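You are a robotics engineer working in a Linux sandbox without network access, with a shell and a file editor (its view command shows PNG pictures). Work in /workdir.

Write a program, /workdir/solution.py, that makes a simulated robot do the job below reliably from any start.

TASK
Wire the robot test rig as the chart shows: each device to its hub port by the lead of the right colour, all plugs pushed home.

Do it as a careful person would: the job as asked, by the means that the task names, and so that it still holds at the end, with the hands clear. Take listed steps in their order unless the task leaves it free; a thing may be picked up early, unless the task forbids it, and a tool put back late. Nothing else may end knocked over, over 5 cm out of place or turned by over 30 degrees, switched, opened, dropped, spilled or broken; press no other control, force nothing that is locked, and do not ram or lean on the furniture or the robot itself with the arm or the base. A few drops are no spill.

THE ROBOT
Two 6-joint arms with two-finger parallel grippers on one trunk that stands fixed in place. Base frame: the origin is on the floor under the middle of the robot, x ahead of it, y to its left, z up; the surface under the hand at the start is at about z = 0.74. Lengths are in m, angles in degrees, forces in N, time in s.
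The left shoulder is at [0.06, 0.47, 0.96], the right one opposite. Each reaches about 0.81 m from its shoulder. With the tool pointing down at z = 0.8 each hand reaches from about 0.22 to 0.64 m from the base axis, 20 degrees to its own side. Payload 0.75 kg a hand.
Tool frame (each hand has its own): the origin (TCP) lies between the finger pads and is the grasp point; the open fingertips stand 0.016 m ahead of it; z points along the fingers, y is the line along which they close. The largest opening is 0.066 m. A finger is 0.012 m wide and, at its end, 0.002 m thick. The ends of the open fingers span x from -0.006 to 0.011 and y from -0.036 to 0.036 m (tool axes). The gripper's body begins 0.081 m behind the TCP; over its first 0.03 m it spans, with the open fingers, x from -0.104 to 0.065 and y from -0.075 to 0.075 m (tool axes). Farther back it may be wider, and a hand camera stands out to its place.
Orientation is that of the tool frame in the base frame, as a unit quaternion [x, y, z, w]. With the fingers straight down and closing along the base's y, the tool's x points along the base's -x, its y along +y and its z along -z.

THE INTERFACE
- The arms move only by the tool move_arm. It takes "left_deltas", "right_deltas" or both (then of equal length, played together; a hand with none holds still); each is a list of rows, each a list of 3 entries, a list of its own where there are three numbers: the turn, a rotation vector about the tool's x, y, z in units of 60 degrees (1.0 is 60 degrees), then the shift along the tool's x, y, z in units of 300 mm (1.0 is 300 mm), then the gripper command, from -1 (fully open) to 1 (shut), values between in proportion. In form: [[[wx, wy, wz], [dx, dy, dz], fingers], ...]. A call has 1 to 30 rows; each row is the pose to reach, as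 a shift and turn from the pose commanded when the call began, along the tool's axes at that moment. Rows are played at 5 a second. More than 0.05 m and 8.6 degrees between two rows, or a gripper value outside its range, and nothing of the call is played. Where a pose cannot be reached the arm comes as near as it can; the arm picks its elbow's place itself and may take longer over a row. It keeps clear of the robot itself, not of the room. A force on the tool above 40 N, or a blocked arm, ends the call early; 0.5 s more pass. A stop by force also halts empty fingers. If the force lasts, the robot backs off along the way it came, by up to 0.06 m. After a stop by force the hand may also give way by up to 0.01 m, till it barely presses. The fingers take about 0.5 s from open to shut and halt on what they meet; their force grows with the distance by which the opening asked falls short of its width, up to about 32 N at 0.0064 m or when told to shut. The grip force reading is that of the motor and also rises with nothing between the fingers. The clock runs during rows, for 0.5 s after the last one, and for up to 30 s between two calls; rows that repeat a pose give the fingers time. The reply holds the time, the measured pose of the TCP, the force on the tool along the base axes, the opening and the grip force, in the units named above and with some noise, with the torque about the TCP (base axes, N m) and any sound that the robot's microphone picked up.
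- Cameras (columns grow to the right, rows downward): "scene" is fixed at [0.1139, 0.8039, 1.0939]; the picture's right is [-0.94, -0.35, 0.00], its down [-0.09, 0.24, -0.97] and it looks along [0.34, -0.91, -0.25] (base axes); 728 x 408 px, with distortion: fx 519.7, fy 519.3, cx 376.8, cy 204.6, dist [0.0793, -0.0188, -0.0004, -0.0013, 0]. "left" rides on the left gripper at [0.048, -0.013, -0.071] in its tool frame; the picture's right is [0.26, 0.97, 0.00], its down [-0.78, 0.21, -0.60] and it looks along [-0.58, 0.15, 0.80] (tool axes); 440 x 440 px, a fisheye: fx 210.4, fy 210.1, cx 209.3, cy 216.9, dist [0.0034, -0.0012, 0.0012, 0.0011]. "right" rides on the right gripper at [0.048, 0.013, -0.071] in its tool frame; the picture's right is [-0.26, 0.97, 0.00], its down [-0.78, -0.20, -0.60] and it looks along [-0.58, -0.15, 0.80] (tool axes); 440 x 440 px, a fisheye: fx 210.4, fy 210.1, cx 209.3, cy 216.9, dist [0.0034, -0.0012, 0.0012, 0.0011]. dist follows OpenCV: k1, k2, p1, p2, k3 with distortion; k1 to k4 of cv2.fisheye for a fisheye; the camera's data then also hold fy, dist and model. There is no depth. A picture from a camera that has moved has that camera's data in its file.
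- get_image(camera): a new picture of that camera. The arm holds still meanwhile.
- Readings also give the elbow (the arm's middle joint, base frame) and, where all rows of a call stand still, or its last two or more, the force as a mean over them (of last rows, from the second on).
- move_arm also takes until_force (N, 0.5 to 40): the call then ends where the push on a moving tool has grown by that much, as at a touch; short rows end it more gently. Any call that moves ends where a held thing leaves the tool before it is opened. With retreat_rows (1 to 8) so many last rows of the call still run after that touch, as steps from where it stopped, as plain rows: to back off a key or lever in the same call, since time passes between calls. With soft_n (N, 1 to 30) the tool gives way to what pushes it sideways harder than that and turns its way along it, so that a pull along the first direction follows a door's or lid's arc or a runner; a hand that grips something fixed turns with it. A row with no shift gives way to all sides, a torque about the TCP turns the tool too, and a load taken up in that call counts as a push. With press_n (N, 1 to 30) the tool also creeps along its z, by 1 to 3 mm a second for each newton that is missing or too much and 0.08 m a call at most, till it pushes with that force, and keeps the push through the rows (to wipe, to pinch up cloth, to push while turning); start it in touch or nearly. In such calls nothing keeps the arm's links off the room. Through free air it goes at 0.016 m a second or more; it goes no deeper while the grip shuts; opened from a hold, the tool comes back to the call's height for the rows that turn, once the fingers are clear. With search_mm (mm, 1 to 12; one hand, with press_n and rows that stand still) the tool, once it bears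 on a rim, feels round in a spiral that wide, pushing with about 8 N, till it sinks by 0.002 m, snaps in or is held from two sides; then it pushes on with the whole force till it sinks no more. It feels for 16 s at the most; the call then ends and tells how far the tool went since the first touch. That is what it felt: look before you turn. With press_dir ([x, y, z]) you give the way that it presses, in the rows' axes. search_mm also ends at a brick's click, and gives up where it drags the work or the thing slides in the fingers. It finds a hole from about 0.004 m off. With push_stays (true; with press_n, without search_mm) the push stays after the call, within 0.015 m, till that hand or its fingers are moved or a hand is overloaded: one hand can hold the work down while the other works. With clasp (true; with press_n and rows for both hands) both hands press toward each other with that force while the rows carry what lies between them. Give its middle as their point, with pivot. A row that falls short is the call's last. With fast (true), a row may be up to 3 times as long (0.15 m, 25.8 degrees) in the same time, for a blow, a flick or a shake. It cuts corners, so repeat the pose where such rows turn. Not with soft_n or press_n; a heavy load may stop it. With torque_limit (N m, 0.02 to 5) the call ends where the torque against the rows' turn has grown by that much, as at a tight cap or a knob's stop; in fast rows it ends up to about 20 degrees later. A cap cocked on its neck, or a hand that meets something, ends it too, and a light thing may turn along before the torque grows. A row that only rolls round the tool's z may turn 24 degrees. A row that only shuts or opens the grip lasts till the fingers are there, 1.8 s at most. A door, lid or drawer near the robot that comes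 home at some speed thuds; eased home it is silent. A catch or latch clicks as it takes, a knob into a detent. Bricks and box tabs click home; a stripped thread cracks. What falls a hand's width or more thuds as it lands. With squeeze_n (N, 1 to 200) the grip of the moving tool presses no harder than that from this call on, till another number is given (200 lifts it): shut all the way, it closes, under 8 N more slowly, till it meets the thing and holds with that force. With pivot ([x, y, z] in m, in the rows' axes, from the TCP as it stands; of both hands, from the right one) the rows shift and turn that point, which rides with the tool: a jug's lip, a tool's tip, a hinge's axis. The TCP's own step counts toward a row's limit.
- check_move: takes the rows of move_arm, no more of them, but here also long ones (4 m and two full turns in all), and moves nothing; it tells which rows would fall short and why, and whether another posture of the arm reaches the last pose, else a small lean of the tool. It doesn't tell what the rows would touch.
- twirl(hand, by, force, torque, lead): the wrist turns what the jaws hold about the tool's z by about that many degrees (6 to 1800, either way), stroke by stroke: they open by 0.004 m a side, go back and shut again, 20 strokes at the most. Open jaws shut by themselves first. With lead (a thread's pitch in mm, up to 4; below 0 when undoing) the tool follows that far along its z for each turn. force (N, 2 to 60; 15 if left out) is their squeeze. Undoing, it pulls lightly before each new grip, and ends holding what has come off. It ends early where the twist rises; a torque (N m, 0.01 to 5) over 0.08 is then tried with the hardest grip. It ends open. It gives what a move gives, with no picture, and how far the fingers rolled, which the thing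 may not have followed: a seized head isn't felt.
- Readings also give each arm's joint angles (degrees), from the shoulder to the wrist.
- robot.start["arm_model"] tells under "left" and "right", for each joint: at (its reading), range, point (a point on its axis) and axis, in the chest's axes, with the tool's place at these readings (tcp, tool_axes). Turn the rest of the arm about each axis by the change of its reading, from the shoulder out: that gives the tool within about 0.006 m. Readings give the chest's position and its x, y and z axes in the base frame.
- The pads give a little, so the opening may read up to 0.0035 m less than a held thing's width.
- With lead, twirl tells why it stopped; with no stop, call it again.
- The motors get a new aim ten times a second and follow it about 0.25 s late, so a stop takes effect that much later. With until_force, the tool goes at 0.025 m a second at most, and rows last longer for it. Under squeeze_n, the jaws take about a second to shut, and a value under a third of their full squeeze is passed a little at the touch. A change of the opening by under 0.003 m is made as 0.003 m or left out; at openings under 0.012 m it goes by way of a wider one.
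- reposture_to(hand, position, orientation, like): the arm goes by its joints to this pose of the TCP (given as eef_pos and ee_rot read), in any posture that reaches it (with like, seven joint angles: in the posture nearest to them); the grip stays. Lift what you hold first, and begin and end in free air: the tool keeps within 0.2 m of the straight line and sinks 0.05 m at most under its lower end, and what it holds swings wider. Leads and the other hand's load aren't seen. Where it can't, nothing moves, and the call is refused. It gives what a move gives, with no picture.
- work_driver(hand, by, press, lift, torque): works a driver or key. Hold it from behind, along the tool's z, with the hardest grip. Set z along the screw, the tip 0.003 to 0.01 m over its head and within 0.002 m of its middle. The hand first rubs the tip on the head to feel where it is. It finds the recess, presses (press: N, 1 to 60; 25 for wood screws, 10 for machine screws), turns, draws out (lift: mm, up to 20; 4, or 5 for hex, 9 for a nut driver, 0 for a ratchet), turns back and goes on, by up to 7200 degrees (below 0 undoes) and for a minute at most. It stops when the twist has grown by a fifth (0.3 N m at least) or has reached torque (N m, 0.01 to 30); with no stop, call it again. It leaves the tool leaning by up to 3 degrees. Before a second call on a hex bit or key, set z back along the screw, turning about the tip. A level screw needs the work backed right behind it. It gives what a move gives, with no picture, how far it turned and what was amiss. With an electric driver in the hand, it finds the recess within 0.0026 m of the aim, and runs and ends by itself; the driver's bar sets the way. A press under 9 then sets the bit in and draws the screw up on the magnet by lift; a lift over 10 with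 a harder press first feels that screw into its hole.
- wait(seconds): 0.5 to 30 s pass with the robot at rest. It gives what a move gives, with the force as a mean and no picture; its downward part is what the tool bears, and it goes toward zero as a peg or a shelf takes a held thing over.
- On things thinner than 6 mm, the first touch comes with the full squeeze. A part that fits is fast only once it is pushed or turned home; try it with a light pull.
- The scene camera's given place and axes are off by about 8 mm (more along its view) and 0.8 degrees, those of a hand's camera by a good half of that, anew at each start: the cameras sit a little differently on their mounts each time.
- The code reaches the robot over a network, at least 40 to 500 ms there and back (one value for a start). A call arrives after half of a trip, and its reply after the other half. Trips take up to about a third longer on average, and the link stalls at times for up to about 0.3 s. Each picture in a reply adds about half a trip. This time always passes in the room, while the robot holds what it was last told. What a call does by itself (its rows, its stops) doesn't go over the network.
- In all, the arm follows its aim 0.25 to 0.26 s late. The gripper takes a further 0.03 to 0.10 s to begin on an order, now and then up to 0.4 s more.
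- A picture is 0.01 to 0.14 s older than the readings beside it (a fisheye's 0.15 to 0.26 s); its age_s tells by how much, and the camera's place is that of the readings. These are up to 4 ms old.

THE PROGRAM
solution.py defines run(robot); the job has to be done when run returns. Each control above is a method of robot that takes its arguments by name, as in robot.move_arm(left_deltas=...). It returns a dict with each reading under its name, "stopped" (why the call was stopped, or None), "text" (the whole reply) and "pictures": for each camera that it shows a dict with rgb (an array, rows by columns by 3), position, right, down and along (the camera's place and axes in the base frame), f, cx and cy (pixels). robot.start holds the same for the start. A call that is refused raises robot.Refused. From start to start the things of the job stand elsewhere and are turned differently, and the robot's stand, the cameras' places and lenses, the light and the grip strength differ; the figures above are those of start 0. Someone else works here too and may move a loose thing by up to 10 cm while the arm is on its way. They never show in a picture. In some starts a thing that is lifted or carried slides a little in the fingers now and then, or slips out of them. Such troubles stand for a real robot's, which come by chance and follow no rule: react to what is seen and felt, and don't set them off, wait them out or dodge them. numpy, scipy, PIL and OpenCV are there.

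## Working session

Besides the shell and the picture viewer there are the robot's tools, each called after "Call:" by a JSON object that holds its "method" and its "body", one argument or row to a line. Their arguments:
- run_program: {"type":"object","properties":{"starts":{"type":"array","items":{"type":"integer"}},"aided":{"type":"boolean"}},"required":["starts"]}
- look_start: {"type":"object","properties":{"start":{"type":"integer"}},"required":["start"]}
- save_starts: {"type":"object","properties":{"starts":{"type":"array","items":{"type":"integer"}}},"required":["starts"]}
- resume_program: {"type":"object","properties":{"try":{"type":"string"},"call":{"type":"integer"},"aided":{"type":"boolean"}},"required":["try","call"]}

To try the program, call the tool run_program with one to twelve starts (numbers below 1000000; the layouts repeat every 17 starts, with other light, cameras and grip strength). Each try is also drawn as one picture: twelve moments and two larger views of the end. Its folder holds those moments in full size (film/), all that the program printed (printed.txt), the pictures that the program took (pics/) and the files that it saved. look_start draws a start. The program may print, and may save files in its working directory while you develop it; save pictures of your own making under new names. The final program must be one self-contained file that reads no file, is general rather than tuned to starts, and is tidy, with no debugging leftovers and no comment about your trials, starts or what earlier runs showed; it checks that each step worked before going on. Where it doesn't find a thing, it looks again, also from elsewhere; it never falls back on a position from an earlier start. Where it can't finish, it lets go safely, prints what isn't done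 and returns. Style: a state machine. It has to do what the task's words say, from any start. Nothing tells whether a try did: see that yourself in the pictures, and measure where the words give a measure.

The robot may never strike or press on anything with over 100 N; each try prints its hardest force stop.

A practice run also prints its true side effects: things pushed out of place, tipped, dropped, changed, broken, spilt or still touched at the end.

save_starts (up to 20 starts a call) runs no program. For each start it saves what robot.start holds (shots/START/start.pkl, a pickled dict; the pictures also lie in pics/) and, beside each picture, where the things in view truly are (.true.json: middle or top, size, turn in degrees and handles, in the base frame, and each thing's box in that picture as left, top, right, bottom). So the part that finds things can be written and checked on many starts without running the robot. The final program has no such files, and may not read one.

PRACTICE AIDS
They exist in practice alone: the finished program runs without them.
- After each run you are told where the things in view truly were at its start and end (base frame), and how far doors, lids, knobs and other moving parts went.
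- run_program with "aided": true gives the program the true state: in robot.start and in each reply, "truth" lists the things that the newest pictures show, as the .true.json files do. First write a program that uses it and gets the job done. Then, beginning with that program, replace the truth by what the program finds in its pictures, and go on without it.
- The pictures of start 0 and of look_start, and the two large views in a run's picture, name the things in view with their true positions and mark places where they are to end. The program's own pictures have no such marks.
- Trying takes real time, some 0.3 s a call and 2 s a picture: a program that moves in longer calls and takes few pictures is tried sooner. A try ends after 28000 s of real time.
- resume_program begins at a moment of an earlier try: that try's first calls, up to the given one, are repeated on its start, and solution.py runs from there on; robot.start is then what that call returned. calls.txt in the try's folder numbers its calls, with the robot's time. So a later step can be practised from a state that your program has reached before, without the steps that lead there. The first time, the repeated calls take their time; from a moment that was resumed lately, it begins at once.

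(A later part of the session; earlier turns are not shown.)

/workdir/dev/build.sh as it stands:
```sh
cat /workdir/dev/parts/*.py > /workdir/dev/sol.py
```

```bash
cd /workdir/dev; sh build.sh; wc -l sol.py parts/*.py; cat ../solution.py | head -40
```

```text
  1599 sol.py
   238 parts/a_geometry.py
   152 parts/b_rig.py
   259 parts/b_zplug.py
   352 parts/c_arm.py
   598 parts/d_job.py
  3198 total
import sys; sys.path.insert(0,'/workdir/dev')
from devjob import *
import devjob
class Inj(Dev):
    k=0
    def carry(s):
        s.k+=1; a=[0,-7,0,-12,-5,-9][s.k%6]
        say('   inject',a)
        s.held=s.taken=s.taken@turn_about(PlugModel.HALF*[1,0,-1],(0,a*DEG,0))
        return super().carry()
def run(robot): devjob.run(robot,Inj)
```

```bash
cd /workdir/dev; cat parts/a_geometry.py; cat parts/b_rig.py
```

```text
"""Wire the test rig as its chart shows, with the hand cameras guiding both arms.

Poses are 4x4 matrices, lengths metres. The rig frame has its origin on the table under the middle
of the hub's front face, x into the rig, y to the left and z up. A plug's frame has its origin in
the middle of the plug's body and x towards its tip.
"""
import collections
import itertools
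from dataclasses import dataclass

import cv2
import numpy as np
from scipy.spatial.transform import Rotation

MM = 1e-3
DEG = np.pi / 180
TABLE_Z = 0.74
SIDES = {"left": 1, "right": -1}


# ---------------------------------------------------------------------------------- geometry

def pose(position=(0, 0, 0), turn=(0, 0, 0)):
    """The pose with that position and rotation vector."""
    out = np.eye(4)
    out[:3, :3] = cv2.Rodrigues(np.asarray(turn, float))[0]
    out[:3, 3] = position
    return out


def from_six(six):
    return pose(six[:3], six[3:])


def to_six(frame):
    return np.r_[frame[:3, 3], Rotation.from_matrix(frame[:3, :3]).as_rotvec()]


def inv(frame):
    out = np.eye(4)
    out[:3, :3] = frame[:3, :3].T
    out[:3, 3] = -out[:3, :3] @ frame[:3, 3]
    return out


def apply(frame, points):
    return np.asarray(points, float) @ frame[:3, :3].T + frame[:3, 3]


def turn_about(point, turn):
    out = pose(turn=turn)
    out[:3, 3] = point - out[:3, :3] @ point
    return out


def shifted(frame, shift):
    return pose(shift) @ frame


def distance(first, second):
    return np.linalg.norm(first[:3, 3] - second[:3, 3])


def heading(frame):
    return np.arctan2(frame[1, 0], frame[0, 0])


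def wrap(angle):
    return (angle + np.pi) % (2 * np.pi) - np.pi


def unit(vectors):
    return vectors / (np.linalg.norm(vectors, axis=-1, keepdims=True) + 1e-12)


def ramp(value, zero, one):
    return np.clip((value - zero) / (one - zero), 0, 1)


def spread(shift, turn):
    """The covariance of a pose with these standard deviations."""
    return np.diag(np.r_[np.broadcast_to(shift, 3), np.broadcast_to(turn, 3)] ** 2)


def first_hit(boxes, origin, rays):
    """For each ray: the distance to the nearest box (low and high corner), its index and the face's axis."""
    with np.errstate(divide="ignore", invalid="ignore"):
        low, high = (boxes[:, None, :3] - origin) / rays, (boxes[:, None, 3:] - origin) / rays
    enter = np.minimum(low, high)
    near, far = enter.max(-1), np.maximum(low, high).min(-1)
    near = np.where((near < far) & (near > 0), near, np.inf)
    box, ray = near.argmin(0), np.arange(len(rays))
    return near[box, ray], box, enter[box, ray].argmax(-1)


# ---------------------------------------------------------------------------------- pictures

TABLE_RGB = np.array([150.0, 178.0, 148.0])


def tint(rgb):
    """Colours in a space where hue counts fully and brightness less."""
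    log = np.log(np.asarray(rgb, np.float32) + 12)
    return log - 0.6 * log.mean(-1, keepdims=True)


def sample(image, pixels, mode=cv2.INTER_LINEAR):
    """The image's values at an array of (column, row) places."""
    shape = pixels.shape[:-1] + image.shape[2:]
    if pixels.size == 0:
        return np.zeros(shape, image.dtype)
    flat = pixels.reshape(-1, 2).astype(np.float32)
    grid = np.pad(flat, ((0, -len(flat) % 512), (0, 0))).reshape(-1, 512, 2)
    return cv2.remap(image, grid, None, mode).reshape(grid.size // 2, -1)[:len(flat)].reshape(shape)


class Picture:
    """A colour-balanced picture with its lens and the camera pose that the robot read."""

    def __init__(self, data):
        self.focal = np.array([data["f"], data.get("fy", data["f"])])
        self.centre = np.array([data["cx"], data["cy"]])
        self.dist = np.r_[data.get("dist", []), np.zeros(5)]
        self.fisheye = data.get("model") == "fisheye"
        axes = np.array([data["right"], data["down"], data["along"]]).T
        self.read = pose(data["position"], Rotation.from_matrix(axes).as_rotvec())
        self.pose = self.read
        self.rgb = self.balanced(np.asarray(data["rgb"], np.float32))
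        self.smooth = cv2.blur(self.rgb, (3, 3))
        self.clear = np.full(self.rgb.shape[:2], 2, np.uint8)

    @staticmethod
    def balanced(rgb):
        """Scales the channels so that the table, the commonest pale green, gets its usual colour, in its glare too."""
        colours = cv2.blur(rgb, (3, 3))[::3, ::3].reshape(-1, 3)
        colours = colours[(colours[:, 1] > 70) & (colours[:, 1] < 250)]
        hue = np.log((colours[:, [0, 2]] + 1) / (colours[:, 1:2] + 1))
        likely = (hue.mean(1) < -0.09) & (hue.min(1) > -0.5) & (hue[:, 0] < -0.03)
        if likely.sum() < 100:
            return rgb
        table = colours[likely & (np.linalg.norm(hue - np.median(hue[likely], axis=0), axis=1) < 0.08)]
        if len(table) < 50:
            return rgb
        table = table[table[:, 1] >= np.percentile(table[:, 1], 40)]
        relative = rgb / np.median(table, axis=0)
        even = np.abs(rgb - cv2.medianBlur(rgb.astype(np.uint8), 41)).max(-1) < 20
        glare = even & (rgb[..., 1] > 245) & (rgb[..., 2] > 160)
        relative[glare] = relative[glare].max(-1, keepdims=True)
        return (relative * TABLE_RGB).astype(np.float32)

    def pixels(self, points):
        """Where points in the camera's frame show."""
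        k = self.dist
        if self.fisheye:
            radius = np.hypot(points[..., 0], points[..., 1]) + 1e-12
            angle = np.arctan2(radius, points[..., 2])
            flat = points[..., :2] * (angle * np.polyval([k[3], k[2], k[1], k[0], 1], angle ** 2) / radius)[..., None]
        else:
            flat = np.clip(points[..., :2] / np.maximum(points[..., 2:], 1e-3), -1.2, 1.2)
            flat = flat * np.polyval([k[4], k[1], k[0], 1], (flat ** 2).sum(-1, keepdims=True))
        return flat * self.focal + self.centre

    def rays(self, pixels):
        """The fisheye's lines of sight through these pixels, in its frame."""
        flat, k = (pixels - self.centre) / self.focal, self.dist
        angle = bent = np.linalg.norm(flat, axis=-1, keepdims=True) + 1e-12
        for _ in range(3):
            angle = bent / np.polyval([k[3], k[2], k[1], k[0], 1], angle ** 2)
        return np.concatenate([flat * np.sin(angle) / bent, np.cos(angle)], axis=-1)

    def project(self, points, frame):
        """Where points show whose frame stands at `frame` as seen from the camera."""
        return self.pixels(apply(frame, points))

    def shows(self, pixels, margin=True):
        """Whether pixels are in view: well clear of the hand, or without margin just clear of it."""
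        return sample(self.clear, pixels, cv2.INTER_NEAREST) > int(margin)

    def overlooks(self, places):
        """Whether the camera looks down on places on the table steeply enough to judge them."""
        offsets = self.pose[:3, 3] - places
        return np.linalg.norm(offsets, axis=-1) < 1.6 * offsets[..., 2] + 0.04

    def normals(self, points, along, frame):
        """The pixels of points on edges, and the edges' normals in the picture."""
        pixels = self.project(points, frame)
        return pixels, unit(self.project(points + 1e-4 * along, frame) - pixels)[:, ::-1] * [1, -1]

    def find_edges(self, pixels, normals, reach, rate):
        """Seeks a step along each normal. `rate` tells how well the colours before and after it fit.

        Returns the places found and whether there was one.
        """
        offsets = np.arange(-reach - 2.5, reach + 2.51, 0.5)
        lines = pixels[:, None] + offsets[:, None] * normals[:, None]
        aside = normals[:, None, ::-1] * [1, -1]
        profile = sum(sample(self.rgb, lines + step * aside) for step in (-1, 0, 1)) / 3
        slope = np.linalg.norm(profile[:, 7:-3] - profile[:, 3:-7], axis=-1)
        peak = np.zeros(slope.shape, bool)
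        peak[:, 1:-1] = (slope[:, 1:-1] >= slope[:, :-2]) & (slope[:, 1:-1] > slope[:, 2:]) & (slope[:, 1:-1] > 7)
        offsets = offsets[5:-5]
        score = peak * rate(profile[:, :-10], profile[:, 10:]) * np.minimum(slope / 30, 1)
        score = score * np.exp(-0.5 * (offsets / reach) ** 2)
        row, best = np.arange(len(pixels)), np.clip(score.argmax(1), 1, len(offsets) - 2)
        before, top, after = (slope[row, best + step] for step in (-1, 0, 1))
        offset = offsets[best] + 0.25 * (before - after) / np.minimum(before - 2 * top + after, -1e-6)
        return pixels + offset[:, None] * normals, score[row, best] > 0.025


class Fit:
    """The pose of a model as seen from a camera, fitted to the picture from a guess of known covariance.

    `measure(frame, reach)` gives model points, the pixels and normals found for them, and a group
    number for each: the points of one group share a bias, so together they count little more than one.
    """

    def __init__(self, picture, guess, covariance, measure, reaches):
        prior, self.frame = np.linalg.inv(covariance), guess
        for reach in reaches:
            self.points, self.pixels, normals, self.groups = measure(self.frame, reach)
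            _, group, size = np.unique(self.groups, return_inverse=True, return_counts=True)
            trust = 1 / (0.3 ** 2 + 0.15 ** 2 * size[group])

            def misses(frame):
                return ((picture.project(self.points, frame) - self.pixels) * normals).sum(1)

            for scale in (reach / 2, reach / 3, reach / 4, reach / 4):
                miss = misses(self.frame)
                slopes = np.stack([(misses(self.frame @ from_six(step)) - miss) / 1e-6
                                   for step in 1e-6 * np.eye(6)], axis=1)
                weighed = slopes.T * trust / (1 + (miss / scale) ** 2) ** 2
                self.information = weighed @ slopes
                pull = weighed @ miss + prior @ to_six(inv(guess) @ self.frame)
                self.frame = self.frame @ from_six(-np.linalg.solve(self.information + prior, pull))
            self.misses = misses(self.frame)
        self.pull = weighed @ self.misses
        self.agreeing = np.abs(self.misses) < 0.8
        self.covariance = np.linalg.inv(self.information + prior)


# ---------------------------------------------------------------------------------- the rig

SOCKET_Z = 38 * MM
DEVICE_Y = np.array([335, 255, 175, -175, -255, -335]) * MM
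PORT_Y = np.array([100, 60, 20, -20, -60, -100]) * MM
SOCKET_Y = np.r_[DEVICE_Y, PORT_Y]
SOCKET_RADIUS = np.array([3, 3, 2, 2, 3, 3] * 2) * MM


class RigModel:
    """The board, the hub and the six devices as coloured boxes, with what stands on top of them."""

    BOXES = np.array([[0, -385 * MM, 0.3 * MM, 81 * MM, 385 * MM, 12.2 * MM],
                      [0, -124 * MM, 12.2 * MM, 62 * MM, 124 * MM, 70 * MM]]
                     + [[0, y - 31 * MM, 12.2 * MM, 62 * MM, y + 31 * MM, 64 * MM] for y in DEVICE_Y])
    COLOURS = np.array([(185, 135, 90), (105, 103, 112), (70, 170, 90), (150, 147, 160), (75, 130, 230),
                        (245, 215, 70), (150, 147, 160), (130, 80, 190)], float)
    SHADES = np.array([(0.45, 0.5, 0.4), (0.42, 0.42, 0.4), (1, 1, 1)])
    TOPPINGS = np.array([[dx * MM, y - dy * MM, 64 * MM, (62 - dx) * MM, y + dy * MM, (64 + height) * MM]
                         for y, (dx, dy, height) in zip(DEVICE_Y, [(3, 28, 18), (14, 17, 45), (12, 25, 26),
                                                                   (14, 17, 25), (14, 17, 45), (16, 21, 28)])])
    TABLE, UNKNOWN = 3 * len(BOXES), -1

    def __init__(self):
        self.palette = tint(np.vstack([(self.COLOURS[:, None] * self.SHADES).reshape(-1, 3), TABLE_RGB, TABLE_RGB]))
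        points, along, groups = [], [], []
        for group, (box, axis, corner) in enumerate(itertools.product(self.BOXES, range(3), range(4))):
            first, second = (axis + 1) % 3, (axis + 2) % 3
            for place in np.arange(box[axis] + 2.5 * MM, box[axis + 3] - 2 * MM, 3 * MM):
                point = np.zeros(3)
                point[[axis, first, second]] = place, box[first + 3 * (corner % 2)], box[second + 3 * (corner // 2)]
                points.append(point)
                along.append(np.eye(3)[axis])
                groups.append(group * 100 + int((place - box[axis]) / 0.07))
        self.points, self.along, self.groups = np.array(points), np.array(along), np.array(groups)

    def surfaces(self, picture, frame, pixels):
        """Which surface each pixel should show, and how far away a box is met."""
        camera = inv(frame)
        rays = picture.rays(pixels) @ camera[:3, :3].T
        length, box, axis = first_hit(np.vstack([self.BOXES, self.TOPPINGS]), camera[:3, 3], rays)
        ground = camera[:3, 3] + rays * (camera[2, 3] / np.maximum(-rays[:, 2:], 1e-6))
        table = (ground[:, 0] < 0.09) | ((np.abs(ground[:, 1]) > 0.21) & (ground[:, 0] < 0.25))
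        return np.where(np.isinf(length), np.where(table, self.TABLE, self.UNKNOWN),
                        np.where(box < len(self.BOXES), 3 * box + axis, self.UNKNOWN)), length

    def search(self, pictures):
        """The place on the table where the rig's colours best match the pictures."""
        points, colours = [], []
        for index, box in enumerate(self.BOXES[1:], 1):
            for y in np.arange(box[1] + 8 * MM, box[4], 15 * MM):
                points += [(0, y, 24 * MM), (0, y, 44 * MM), (8 * MM, y, box[5]), (-15 * MM, y, 0)]
                colours += [3 * index, 3 * index, 3 * index + 2, self.TABLE]
        points, colours = np.array(points), self.palette[colours]
        shifts = np.array(list(itertools.product(np.arange(0.38, 0.72, 0.008), np.arange(-0.24, 0.24, 0.008), [TABLE_Z])))
        tints = [tint(cv2.GaussianBlur(picture.rgb, (0, 0), 2)) for picture in pictures]
        best = (0, None)
        for yaw in np.arange(-15, 16, 3) * DEG:
            world = apply(pose(turn=(0, 0, yaw)), points) + shifts[:, None]
            score = sum(np.exp(-((sample(image, picture.project(world, inv(picture.pose))) - colours) ** 2).sum(-1) / 0.1)
                        for picture, image in zip(pictures, tints)).mean(1)
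            best = max(best, (score.max(), pose(shifts[score.argmax()], (0, 0, yaw))), key=lambda found: found[0])
        return best[1]

    def turn_onto(self, picture, frame):
        """Turns the camera till the rig's colours fall where the picture has them."""
        rows, columns = picture.clear.shape
        grid = np.stack(np.meshgrid(np.arange(0.0, columns, 5), np.arange(0.0, rows, 5)), axis=-1)
        surface = self.surfaces(picture, frame, grid.reshape(-1, 2))[0].reshape(grid.shape[:2])
        on_rig = (surface != self.UNKNOWN) & (surface != self.TABLE)
        used = (cv2.dilate(on_rig.astype(np.uint8), np.ones((7, 7))) > 0) & (surface != self.UNKNOWN)
        rays, colours = picture.rays(grid[used]), self.palette[surface[used]]
        image = tint(cv2.GaussianBlur(picture.rgb, (0, 0), 1.5))

        def match(turn):
            pixels = picture.project(rays, pose(turn=turn))
            alike = np.exp(-((sample(image, pixels) - colours) ** 2).sum(-1) / 0.06)
            return np.where(picture.shows(pixels), alike, 0.3).sum()

        best = np.zeros(3)
        for step, count in ((2.4 * DEG, 5), (0.8 * DEG, 3)):
            turns = best + step * np.array(list(itertools.product(range(-count, count + 1), repeat=3)))
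            best = max(turns, key=match)
        return pose(turn=best) @ frame

    def edges(self, picture, frame, reach):
        """The visible edges between surfaces of different colour, and where the picture has them."""
        used = np.flatnonzero(picture.shows(picture.project(self.points, frame)))
        pixels, normals = picture.normals(self.points[used], self.along[used], frame)
        (before, gap_before), (after, gap_after), (well_before, _), (well_after, _) = (
            self.surfaces(picture, frame, pixels + offset * normals) for offset in (-0.05, 0.05, -3.5, 3.5))
        length = np.linalg.norm(apply(frame, self.points[used]), axis=1)
        good = ((before == well_before) & (after == well_after) & (before != self.UNKNOWN) & (after != self.UNKNOWN)
                & (np.minimum(np.abs(gap_before - length), np.abs(gap_after - length)) < MM)
                & (np.linalg.norm(self.palette[after] - self.palette[before], axis=1) > 0.15))
        used, pixels, normals = used[good], pixels[good], normals[good]
        expect_before, expect_after = self.palette[before[good], None], self.palette[after[good], None]

        def rate(rgb_before, rgb_after):
            seen_before, seen_after = tint(rgb_before), tint(rgb_after)
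            step = seen_after - seen_before
            agree = (step * unit(expect_after - expect_before)).sum(-1) / (np.linalg.norm(step, axis=-1) + 0.03)
            off = np.linalg.norm(seen_before - expect_before, axis=-1) + np.linalg.norm(seen_after - expect_after, axis=-1)
            return (agree > 0.5) * agree * np.exp(-off / 0.6)

        found, seen = picture.find_edges(pixels, normals, reach, rate)
        return self.points[used][seen], found[seen], normals[seen], self.groups[used][seen]

    @staticmethod
    def hole(picture, frame, socket, reach):
        """The pixel of an empty socket's middle, or None where it doesn't show clearly."""
        middle, step = np.array([0, SOCKET_Y[socket], SOCKET_Z]), 0.2 * MM
        eye = inv(frame)[:3, 3] - middle
        grain = np.linalg.norm(eye) / picture.focal[0]
        if grain > 0.9 * MM or -eye[0] < 0.3 * np.linalg.norm(eye):
            return None
        half, slack = int((SOCKET_RADIUS[socket] + 1.6 * MM) / step), int(reach * grain / step) + 2
        across = np.arange(-half - slack, half + slack + 1) * step
        pixels = picture.project(middle + np.stack(np.meshgrid([0], across, across, indexing="ij"), -1)[0], frame)
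        if picture.shows(pixels[slack:-slack, slack:-slack]).mean() < 0.97:
            return None
        radius = np.hypot(*np.meshgrid(across[slack:-slack], across[slack:-slack])) - SOCKET_RADIUS[socket]
        template = np.select([radius < 0, radius < 0.9 * MM], [0.0, 1.0], 0.55 if socket >= len(DEVICE_Y) else 0.9)
        template = cv2.GaussianBlur(template.astype(np.float32), (0, 0), grain / step)
        grey = np.log(sample(picture.rgb, pixels, cv2.INTER_CUBIC).max(-1).clip(0) + 20)
        match = cv2.matchTemplate(grey, template, cv2.TM_CCOEFF_NORMED)
        row, column = np.unravel_index(match.argmax(), match.shape)
        if match.max() < 0.6 or min(row, column) == 0 or max(row, column) == 2 * slack:
            return None
        return pixels[row + half, column + half]

    def locate(self, picture, guess, covariance, empty):
        """Fits the rig's pose, as seen from the camera, to its edges and to the `empty` sockets, or gives None."""
        def measure(frame, reach):
            found = [self.edges(picture, frame, reach)]
            for socket in empty if reach <= 3 else ():
                pixel = self.hole(picture, frame, socket, reach + 1)
                if pixel is not None:
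                    found.append(([[0, SOCKET_Y[socket], SOCKET_Z]] * 16, [pixel] * 16, np.tile(np.eye(2), (8, 1)),
                                  -1 - 4 * socket - np.arange(16) % 4))
            return [np.concatenate(column) for column in zip(*found)]

        def agreeing(fit):
            return fit.agreeing.sum() * (fit.agreeing.sum() > max(30, 0.85 * len(fit.agreeing)))

        fits = [Fit(picture, guess, covariance, measure, (8, 5, 3, 2))]
        if np.trace(covariance[3:, 3:]) > (1.2 * DEG) ** 2 or not agreeing(fits[0]):
            fits.append(Fit(picture, self.turn_onto(picture, guess), covariance, measure, (12, 9, 7, 5, 3, 2)))
        best = max(fits, key=agreeing)
        return best if agreeing(best) else None
```

```bash
cd /workdir/dev; cat parts/b_zplug.py
```

```text
# ---------------------------------------------------------------------------------- the plugs

HUES = {"red": (-5, 13.5), "orange": (18, 9.5), "yellow": (39.5, 16), "blue": (228, 20)}
COLOURS = (*HUES, "white", "black")


def saturation(rgb):
    return np.ptp(rgb, axis=-1) / (rgb.max(-1) + 15)


def share(colour, rgb, shaded=False):
    """How surely each of the colours seen is that of this lead, from 0 to 1.

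    Hues are taken with the table as grey, so that they hold where a lead's edge blurs into it.
    `shaded` by the fingers, white and black take on the tone of the room.
    """
    if colour in HUES:
        middle, half = HUES[colour]
        relative = rgb * (TABLE_RGB.mean() / TABLE_RGB)
        red, green, blue = np.moveaxis(relative, -1, 0)
        off = np.abs(wrap(np.arctan2(3 ** 0.5 * (green - blue), 2 * red - green - blue) - middle * DEG)) / DEG
        return ramp(off, half + 2, half - 2) * ramp(np.minimum(saturation(rgb), saturation(relative)), 0.17, 0.28)
    red, green, blue = np.moveaxis(rgb, -1, 0)
    if shaded:
        grey = ramp((green - red) / (green + 15), 0.12, 0.07) * ramp(saturation(rgb), 0.36, 0.28)
    else:
        grey = ramp((green - (red + blue) / 2) / (green + 15), 0.125, 0.06) * ramp(saturation(rgb), 0.27, 0.17)
    return grey * (ramp(rgb.max(-1), 42, 62) if colour == "white" else ramp(rgb.max(-1), 145, 110))


def cluttered(picture, pixels, colours=COLOURS):
    """Whether these pixels show a lead of one of the colours."""
    rgb = sample(picture.smooth, pixels)
    return picture.shows(pixels) & (np.max([share(colour, rgb) for colour in colours], axis=0) > 0.6)


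class PlugModel:
    """The plug of one lead: a rounded box with a strain relief behind and a metal tip in front."""

    HALF, ROUND, TAIL = np.array([13, 7, 7]) * MM, 2 * MM, 25 * MM
    PINS = ("white", "orange")
    LYING = spread((4 * MM, 4 * MM, 0.5 * MM), (1.5 * DEG, 1.5 * DEG, 10 * DEG))
    HELD = spread((2 * MM, 0.3 * MM, 0.5 * MM), (0.3 * DEG, 0.7 * DEG, 0.4 * DEG))
    SEATED = spread((3 * MM, 0.7 * MM, 0.3 * MM), (8 * DEG, 1 * DEG, 2 * DEG))
    NEARBY = np.array([pose((x * MM, y * MM, 0), (0, 0, yaw * DEG))
                       for x in range(-8, 9, 2) for y in range(-4, 5, 2) for yaw in range(-15, 16, 6)])

    def __init__(self, colour, shaded=False):
        self.colour, self.shaded = colour, shaded
        self.length, self.radius = (14 * MM, 1.75 * MM) if colour in self.PINS else (10 * MM, 2.75 * MM)
        self.tip = np.array([self.HALF[0] + self.length, 0, 0])
        inner, rods = self.HALF - self.ROUND, []
        for axis, first, second in itertools.product(range(3), (-1, 1), (-1, 1)):
            ends = inner * np.roll([[-1, first, second], [1, first, second]], axis, axis=1)
            rods.append((ends, (self.ROUND, self.ROUND), 11 if axis == 0 else 8, False))
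        rods.append((np.outer([-14 * MM, MM - self.TAIL], [1, 0, 0]), (3.9 * MM, 2.8 * MM), 6, False))
        rods.append((np.outer([14 * MM, self.tip[0] - MM], [1, 0, 0]), (self.radius, self.radius), 7, True))
        rows = [(point, unit(ends[1] - ends[0]), sign * radius, metal, 2 * rod + (sign > 0))
                for rod, (ends, radii, count, metal) in enumerate(rods) for sign in (-1, 1)
                for point, radius in zip(np.linspace(*ends, count), np.linspace(*radii, count))]
        self.spine, self.along, self.offset, self.metal, self.groups = (np.array(column) for column in zip(*rows))

    def shown_at(self, picture, points):
        """How surely the picture has this lead's colour at points in the camera's frame."""
        pixels = picture.pixels(points)
        return share(self.colour, sample(picture.rgb, pixels)) * picture.shows(pixels)

    def stands_out(self, inside, outside):
        """How surely colours just inside the outline are the plug's. Black mirrors the table, so darkness counts too."""
        own = share(self.colour, inside, self.shaded)
        if self.colour != "black":
            return own
        return np.maximum(own, ramp(inside[..., 1] / (outside[..., 1] + 1), 0.75, 0.55) * ramp(saturation(inside), 0.35, 0.25))

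    def gap(self, points):
        """How far points lie outside the plug."""
        body = np.linalg.norm(np.maximum(np.abs(points) - self.HALF + self.ROUND, 0), axis=-1) - self.ROUND
        x = points[..., 0]
        radius = np.where(x > 0, self.radius, np.interp(x, (-self.TAIL, -self.HALF[0]), (2.7 * MM, 4 * MM)))
        core = np.maximum(np.hypot(points[..., 1], points[..., 2]) - radius, np.maximum(x - self.tip[0], -self.TAIL - x))
        return np.minimum(body, core)

    def passes(self, frame, points):
        """By how much the camera's lines of sight through these points of the plug's frame miss the plug."""
        rays = unit(points - inv(frame)[:3, 3])
        return self.gap(points[..., None, :] + np.arange(-30, 31, 1.5)[:, None] * MM * rays[..., None, :]).min(-1)

    def outline(self, frame):
        """The points of the silhouette as seen from the camera, the way out from each, and their numbers."""
        outward = unit(np.cross(self.along, self.spine - inv(frame)[:3, 3])) * np.sign(self.offset)[:, None]
        points = self.spine + outward * np.abs(self.offset)[:, None]
        free = np.flatnonzero(self.passes(frame, points + 0.3 * MM * outward) > 0)
        return points[free], outward[free], free

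    def edges(self, picture, frame, reach):
        """The silhouette's points and where the picture has them."""
        points, outward, used = self.outline(frame)
        pixels, normals = picture.normals(points, self.along[used], frame)
        normals = normals * np.sign(((picture.project(points + MM * outward, frame) - pixels) * normals).sum(1))[:, None]
        metal = self.metal[used, None]

        def rate(inside, outside):
            if self.colour == "black":
                coloured = self.stands_out(inside, outside) * ramp(outside[..., 1] - inside[..., 1], 5, 30)
            else:
                coloured = np.maximum(self.stands_out(inside, outside) - share(self.colour, outside), 0)
            return np.where(metal, 0.3 * ramp(np.ptp(inside, axis=-1), 45, 25), coloured)

        found, seen = picture.find_edges(pixels, normals, reach, rate)
        seen &= picture.shows(found, margin=False) & (~metal[:, 0] | (reach <= 2))
        return points[seen], found[seen], normals[seen], self.groups[used][seen]

    def probes(self, frame):
        """Points that should show the plug's colour; then their neighbours outside and the tip, which should not."""
        points, outward, used = self.outline(frame)
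        metal = self.metal[used]
        return (points - 1.5 * MM * outward)[~metal], np.vstack([(points + 2 * MM * outward)[~metal], points[metal]])

    def compare(self, picture, inside, outside):
        """At probes in the camera's frame: how much of the plug shows, how well its colour fills it, how much spills."""
        pixels = picture.pixels(inside)
        shown = picture.shows(pixels)
        own = self.stands_out(sample(picture.rgb, pixels), sample(picture.rgb, picture.pixels(outside[..., :shown.shape[-1], :])))
        return shown.mean(-1), (own * shown).sum(-1) / np.maximum(shown.sum(-1), 10), self.shown_at(picture, outside).mean(-1)

    def best_of(self, picture, frame):
        """The pose near this one at which the picture looks most like a plug, and how much (1 at best)."""
        frames = frame @ self.NEARBY
        probes = (points @ frames[:, :3, :3].swapaxes(1, 2) + frames[:, None, :3, 3] for points in self.probes(frame))
        shown, filled, spilt = self.compare(picture, *probes)
        scores = (filled - spilt) * np.sqrt(shown)
        return frames[scores.argmax()], scores.max()

    def fit(self, picture, guess, covariance, reaches=(4, 3, 2)):
        """Fits the plug's pose as seen from the camera. Returns the fit, or None where no such plug shows."""
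        fit = Fit(picture, guess, covariance, lambda frame, reach: self.edges(picture, frame, reach), reaches)
        fit.shown, filled, spilt = self.compare(picture, *(apply(fit.frame, points) for points in self.probes(fit.frame)))
        fit.likeness = filled - spilt
        fit.outlined = fit.agreeing.sum() / max(picture.shows(picture.project(self.outline(fit.frame)[0], fit.frame)).sum(), 1)
        return fit if fit.agreeing.sum() >= 10 and filled > 0.55 else None

    def protrusion(self, picture, seat):
        """How far the plug stands out of its seat in a socket, however it is rolled, or None where it doesn't show."""
        fits = [self.fit(picture, seat @ pose(turn=(roll * DEG, 0, 0)), self.SEATED, (6, 4, 3, 2)) for roll in (0, 22, 45, 68)]
        best = max(filter(None, fits), key=lambda fit: fit.likeness + fit.outlined, default=None)
        return best and -to_six(inv(seat) @ best.frame)[0]

    def missing(self, picture, frame):
        """Whether the picture shows the place of a plug at that pose well, and no such plug there."""
        shown = picture.shows(picture.project(self.probes(frame)[0], frame)).all()
        return shown and np.linalg.norm(frame[:3, 3]) < 0.28 and self.best_of(picture, frame)[1] < 0.3

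    def trace(self, picture, frame, steps):
        """Poses along the cord as far as it shows, 8 mm apart, each with its x towards the plug."""
        turns = np.arange(-36, 37, 4) * DEG
        ahead = np.stack([apply(pose(turn=(0, 0, turn)), np.outer([-5, -9, -13, -17], [MM, 0, 0])) for turn in turns])
        frames = [frame @ pose((-self.TAIL, 0, -3 * MM))]
        while len(frames) <= steps:
            scores = self.shown_at(picture, apply(frames[-1], ahead)).mean(1)
            if scores.max() < 0.2:
                break
            turn = np.average(turns, weights=scores ** 4 * (np.abs(turns - turns[scores.argmax()]) < 15 * DEG))
            frames.append(frames[-1] @ pose(turn=(0, 0, turn)) @ pose((-8 * MM, 0, 0)))
        return frames[1:]

    def covered(self, picture, frame):
        """Whether another lead's cord runs onto the plug's body from beside it."""
        points = np.stack(np.meshgrid(np.arange(-42, 46, 0.7), np.arange(-18, 19, 0.7), [5]), axis=-1)[:, :, 0] * MM
        pixels, clearance = picture.project(points, frame), self.passes(frame, points)
        on_body, beside = (clearance < -1.2 * MM) & (points[..., 0] > -self.HALF[0] - 2 * MM), clearance > 4 * MM
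        rgb = sample(picture.smooth, pixels)
        foreign = share(self.colour, rgb, self.shaded) < 0.5
        for colour in set(COLOURS) - {self.colour}:
            cord = foreign & (share(colour, rgb) > 0.5) & (picture.shows(pixels) | (colour != "black"))
            count, patches = cv2.connectedComponents(cord.astype(np.uint8), connectivity=4)
            if any(min(on_body[patches == patch].sum(), beside[patches == patch].sum()) >= 20 for patch in range(1, count)):
                return True
        return False

    def room(self, picture, frame, hold):
        """How far the table is bare to the left and to the right of a hold on the lead, up to 20 mm."""
        across = np.arange(5, 21) * MM
        points = np.stack(np.meshgrid(np.arange(-6, 7, 3) * MM, np.outer([1, -1], across), [0]), axis=-1).reshape(2, len(across), -1, 3)
        points = apply(inv(frame) @ hold, points) * [1, 1, 0] - [0, 0, 3 * MM]
        taken = (cluttered(picture, picture.project(points, frame)) & (self.passes(frame, points) > 2 * MM)).any(-1)
        return np.where(taken, across, across[-1]).min(1)

    def blobs(self, picture, rig):
        """The middles of the patches of this colour on the table that are too thick for a cord."""
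        grain = 1.5 * MM
        ahead, aside = np.arange(-0.29, 0.12, grain) + rig[0, 3], np.arange(-0.3, 0.3, grain) + picture.pose[1, 3]
        ground = np.stack(np.meshgrid(ahead, aside, [rig[2, 3] + self.HALF[2]], indexing="ij"), axis=-1)[:, :, 0]
        local = apply(inv(rig), ground)
        free = ((local[..., 0] < 0) | (np.abs(local[..., 1]) > 0.39)) & (np.abs(local[..., 1]) < 0.63) & picture.overlooks(ground)
        pixels, own = picture.project(ground[free], inv(picture.pose)), np.zeros(free.shape, np.uint8)
        own[free] = picture.shows(pixels) & (share(self.colour, sample(picture.smooth, pixels)) > 0.5)
        depth = cv2.distanceTransform(cv2.morphologyEx(own, cv2.MORPH_CLOSE, np.ones((4, 4))), cv2.DIST_L2, 5) * grain
        smooth = cv2.GaussianBlur(depth, (0, 0), 2)
        thick = (depth > (5 * MM if self.colour in HUES else 4 * MM)) & (depth < 17 * MM)
        peaks = thick & (smooth == cv2.dilate(smooth, np.ones((9, 9))))
        return ground[peaks][np.argsort(-smooth[peaks])[:8]]

    def on_bare_table(self, picture, frame):
        """Whether table shows round the plug, and a grey one is as much lighter or darker than it as it should be."""
        around = sample(picture.rgb, picture.project(self.probes(frame)[1] * [1.1, 1.3, 1], frame))
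        table = (around[:, 1] > 1.06 * around[:, [0, 2]].max(-1)).mean()
        if self.colour in HUES:
            return table > 0.2
        top = sample(picture.rgb, picture.project(self.HALF * [0, 0, 1], frame))
        return table > 0.4 and (top.mean() > 0.85 * np.percentile(around.mean(-1), 75)) == (self.colour == "white")

    def on_table(self, picture, rig):
        """The fits of all such plugs that the picture shows lying before the rig, each with its `pose` in the room."""
        found = []
        for middle in self.blobs(picture, rig):
            trials = [self.best_of(picture, inv(picture.pose) @ pose(middle, (0, 0, yaw))) for yaw in np.arange(0, 360, 30) * DEG]
            best = int(np.argmax([score for _, score in trials]))
            fits = [self.fit(picture, trials[turn % 12][0], self.LYING) for turn in (best, best + 6)]
            scores = [fit.likeness + fit.outlined + 0.15 * len(self.trace(picture, fit.frame, 3)) if fit else 0.8 for fit in fits]
            fit = fits[int(np.argmax(scores))]
            if fit and fit.shown > 0.7 and fit.likeness + fit.outlined > 1.05 and self.on_bare_table(picture, fit.frame):
                fit.pose = picture.pose @ fit.frame
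                fit.quality = fit.likeness * fit.outlined * fit.shown * min(np.ptp(scores), 0.4) / np.linalg.norm(fit.frame[:3, 3])
                found.append(fit)
        return distinct(sorted(found, key=lambda fit: -fit.quality), 12 * MM)


def distinct(sightings, gap):
    """The sightings without those that lie within the gap of an earlier one."""
    kept = []
    for sighting in sightings:
        if all(distance(sighting.pose, other.pose) > gap for other in kept):
            kept.append(sighting)
    return kept


class TableMap:
    """Where on the table something lies, as the hand cameras last saw it."""

    GRAIN, CORNER = 2 * MM, np.array([0.2, -0.62])

    def __init__(self):
        cells = np.stack(np.meshgrid(np.arange(210), np.arange(620), indexing="ij"), axis=-1)
        self.places = np.dstack([self.CORNER + self.GRAIN * cells, np.full(cells.shape[:2], TABLE_Z + 3 * MM)])
        self.taken = np.zeros(cells.shape[:2], bool)

    def update(self, picture):
        near = picture.overlooks(self.places)
        pixels = picture.project(self.places[near], inv(picture.pose))
        self.taken[near] = np.where(picture.shows(pixels), cluttered(picture, pixels), self.taken[near])

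    def clearance(self, points):
        """How far points are from the nearest thing on the table."""
        taken = cv2.morphologyEx(self.taken.astype(np.uint8), cv2.MORPH_OPEN, np.ones((1, 2)))
        taken |= cv2.morphologyEx(self.taken.astype(np.uint8), cv2.MORPH_OPEN, np.ones((2, 1)))
        gaps = cv2.distanceTransform(1 - taken, cv2.DIST_L2, 5) * self.GRAIN
        return sample(gaps, (points[..., 1::-1] - self.CORNER[::-1]) / self.GRAIN)
```

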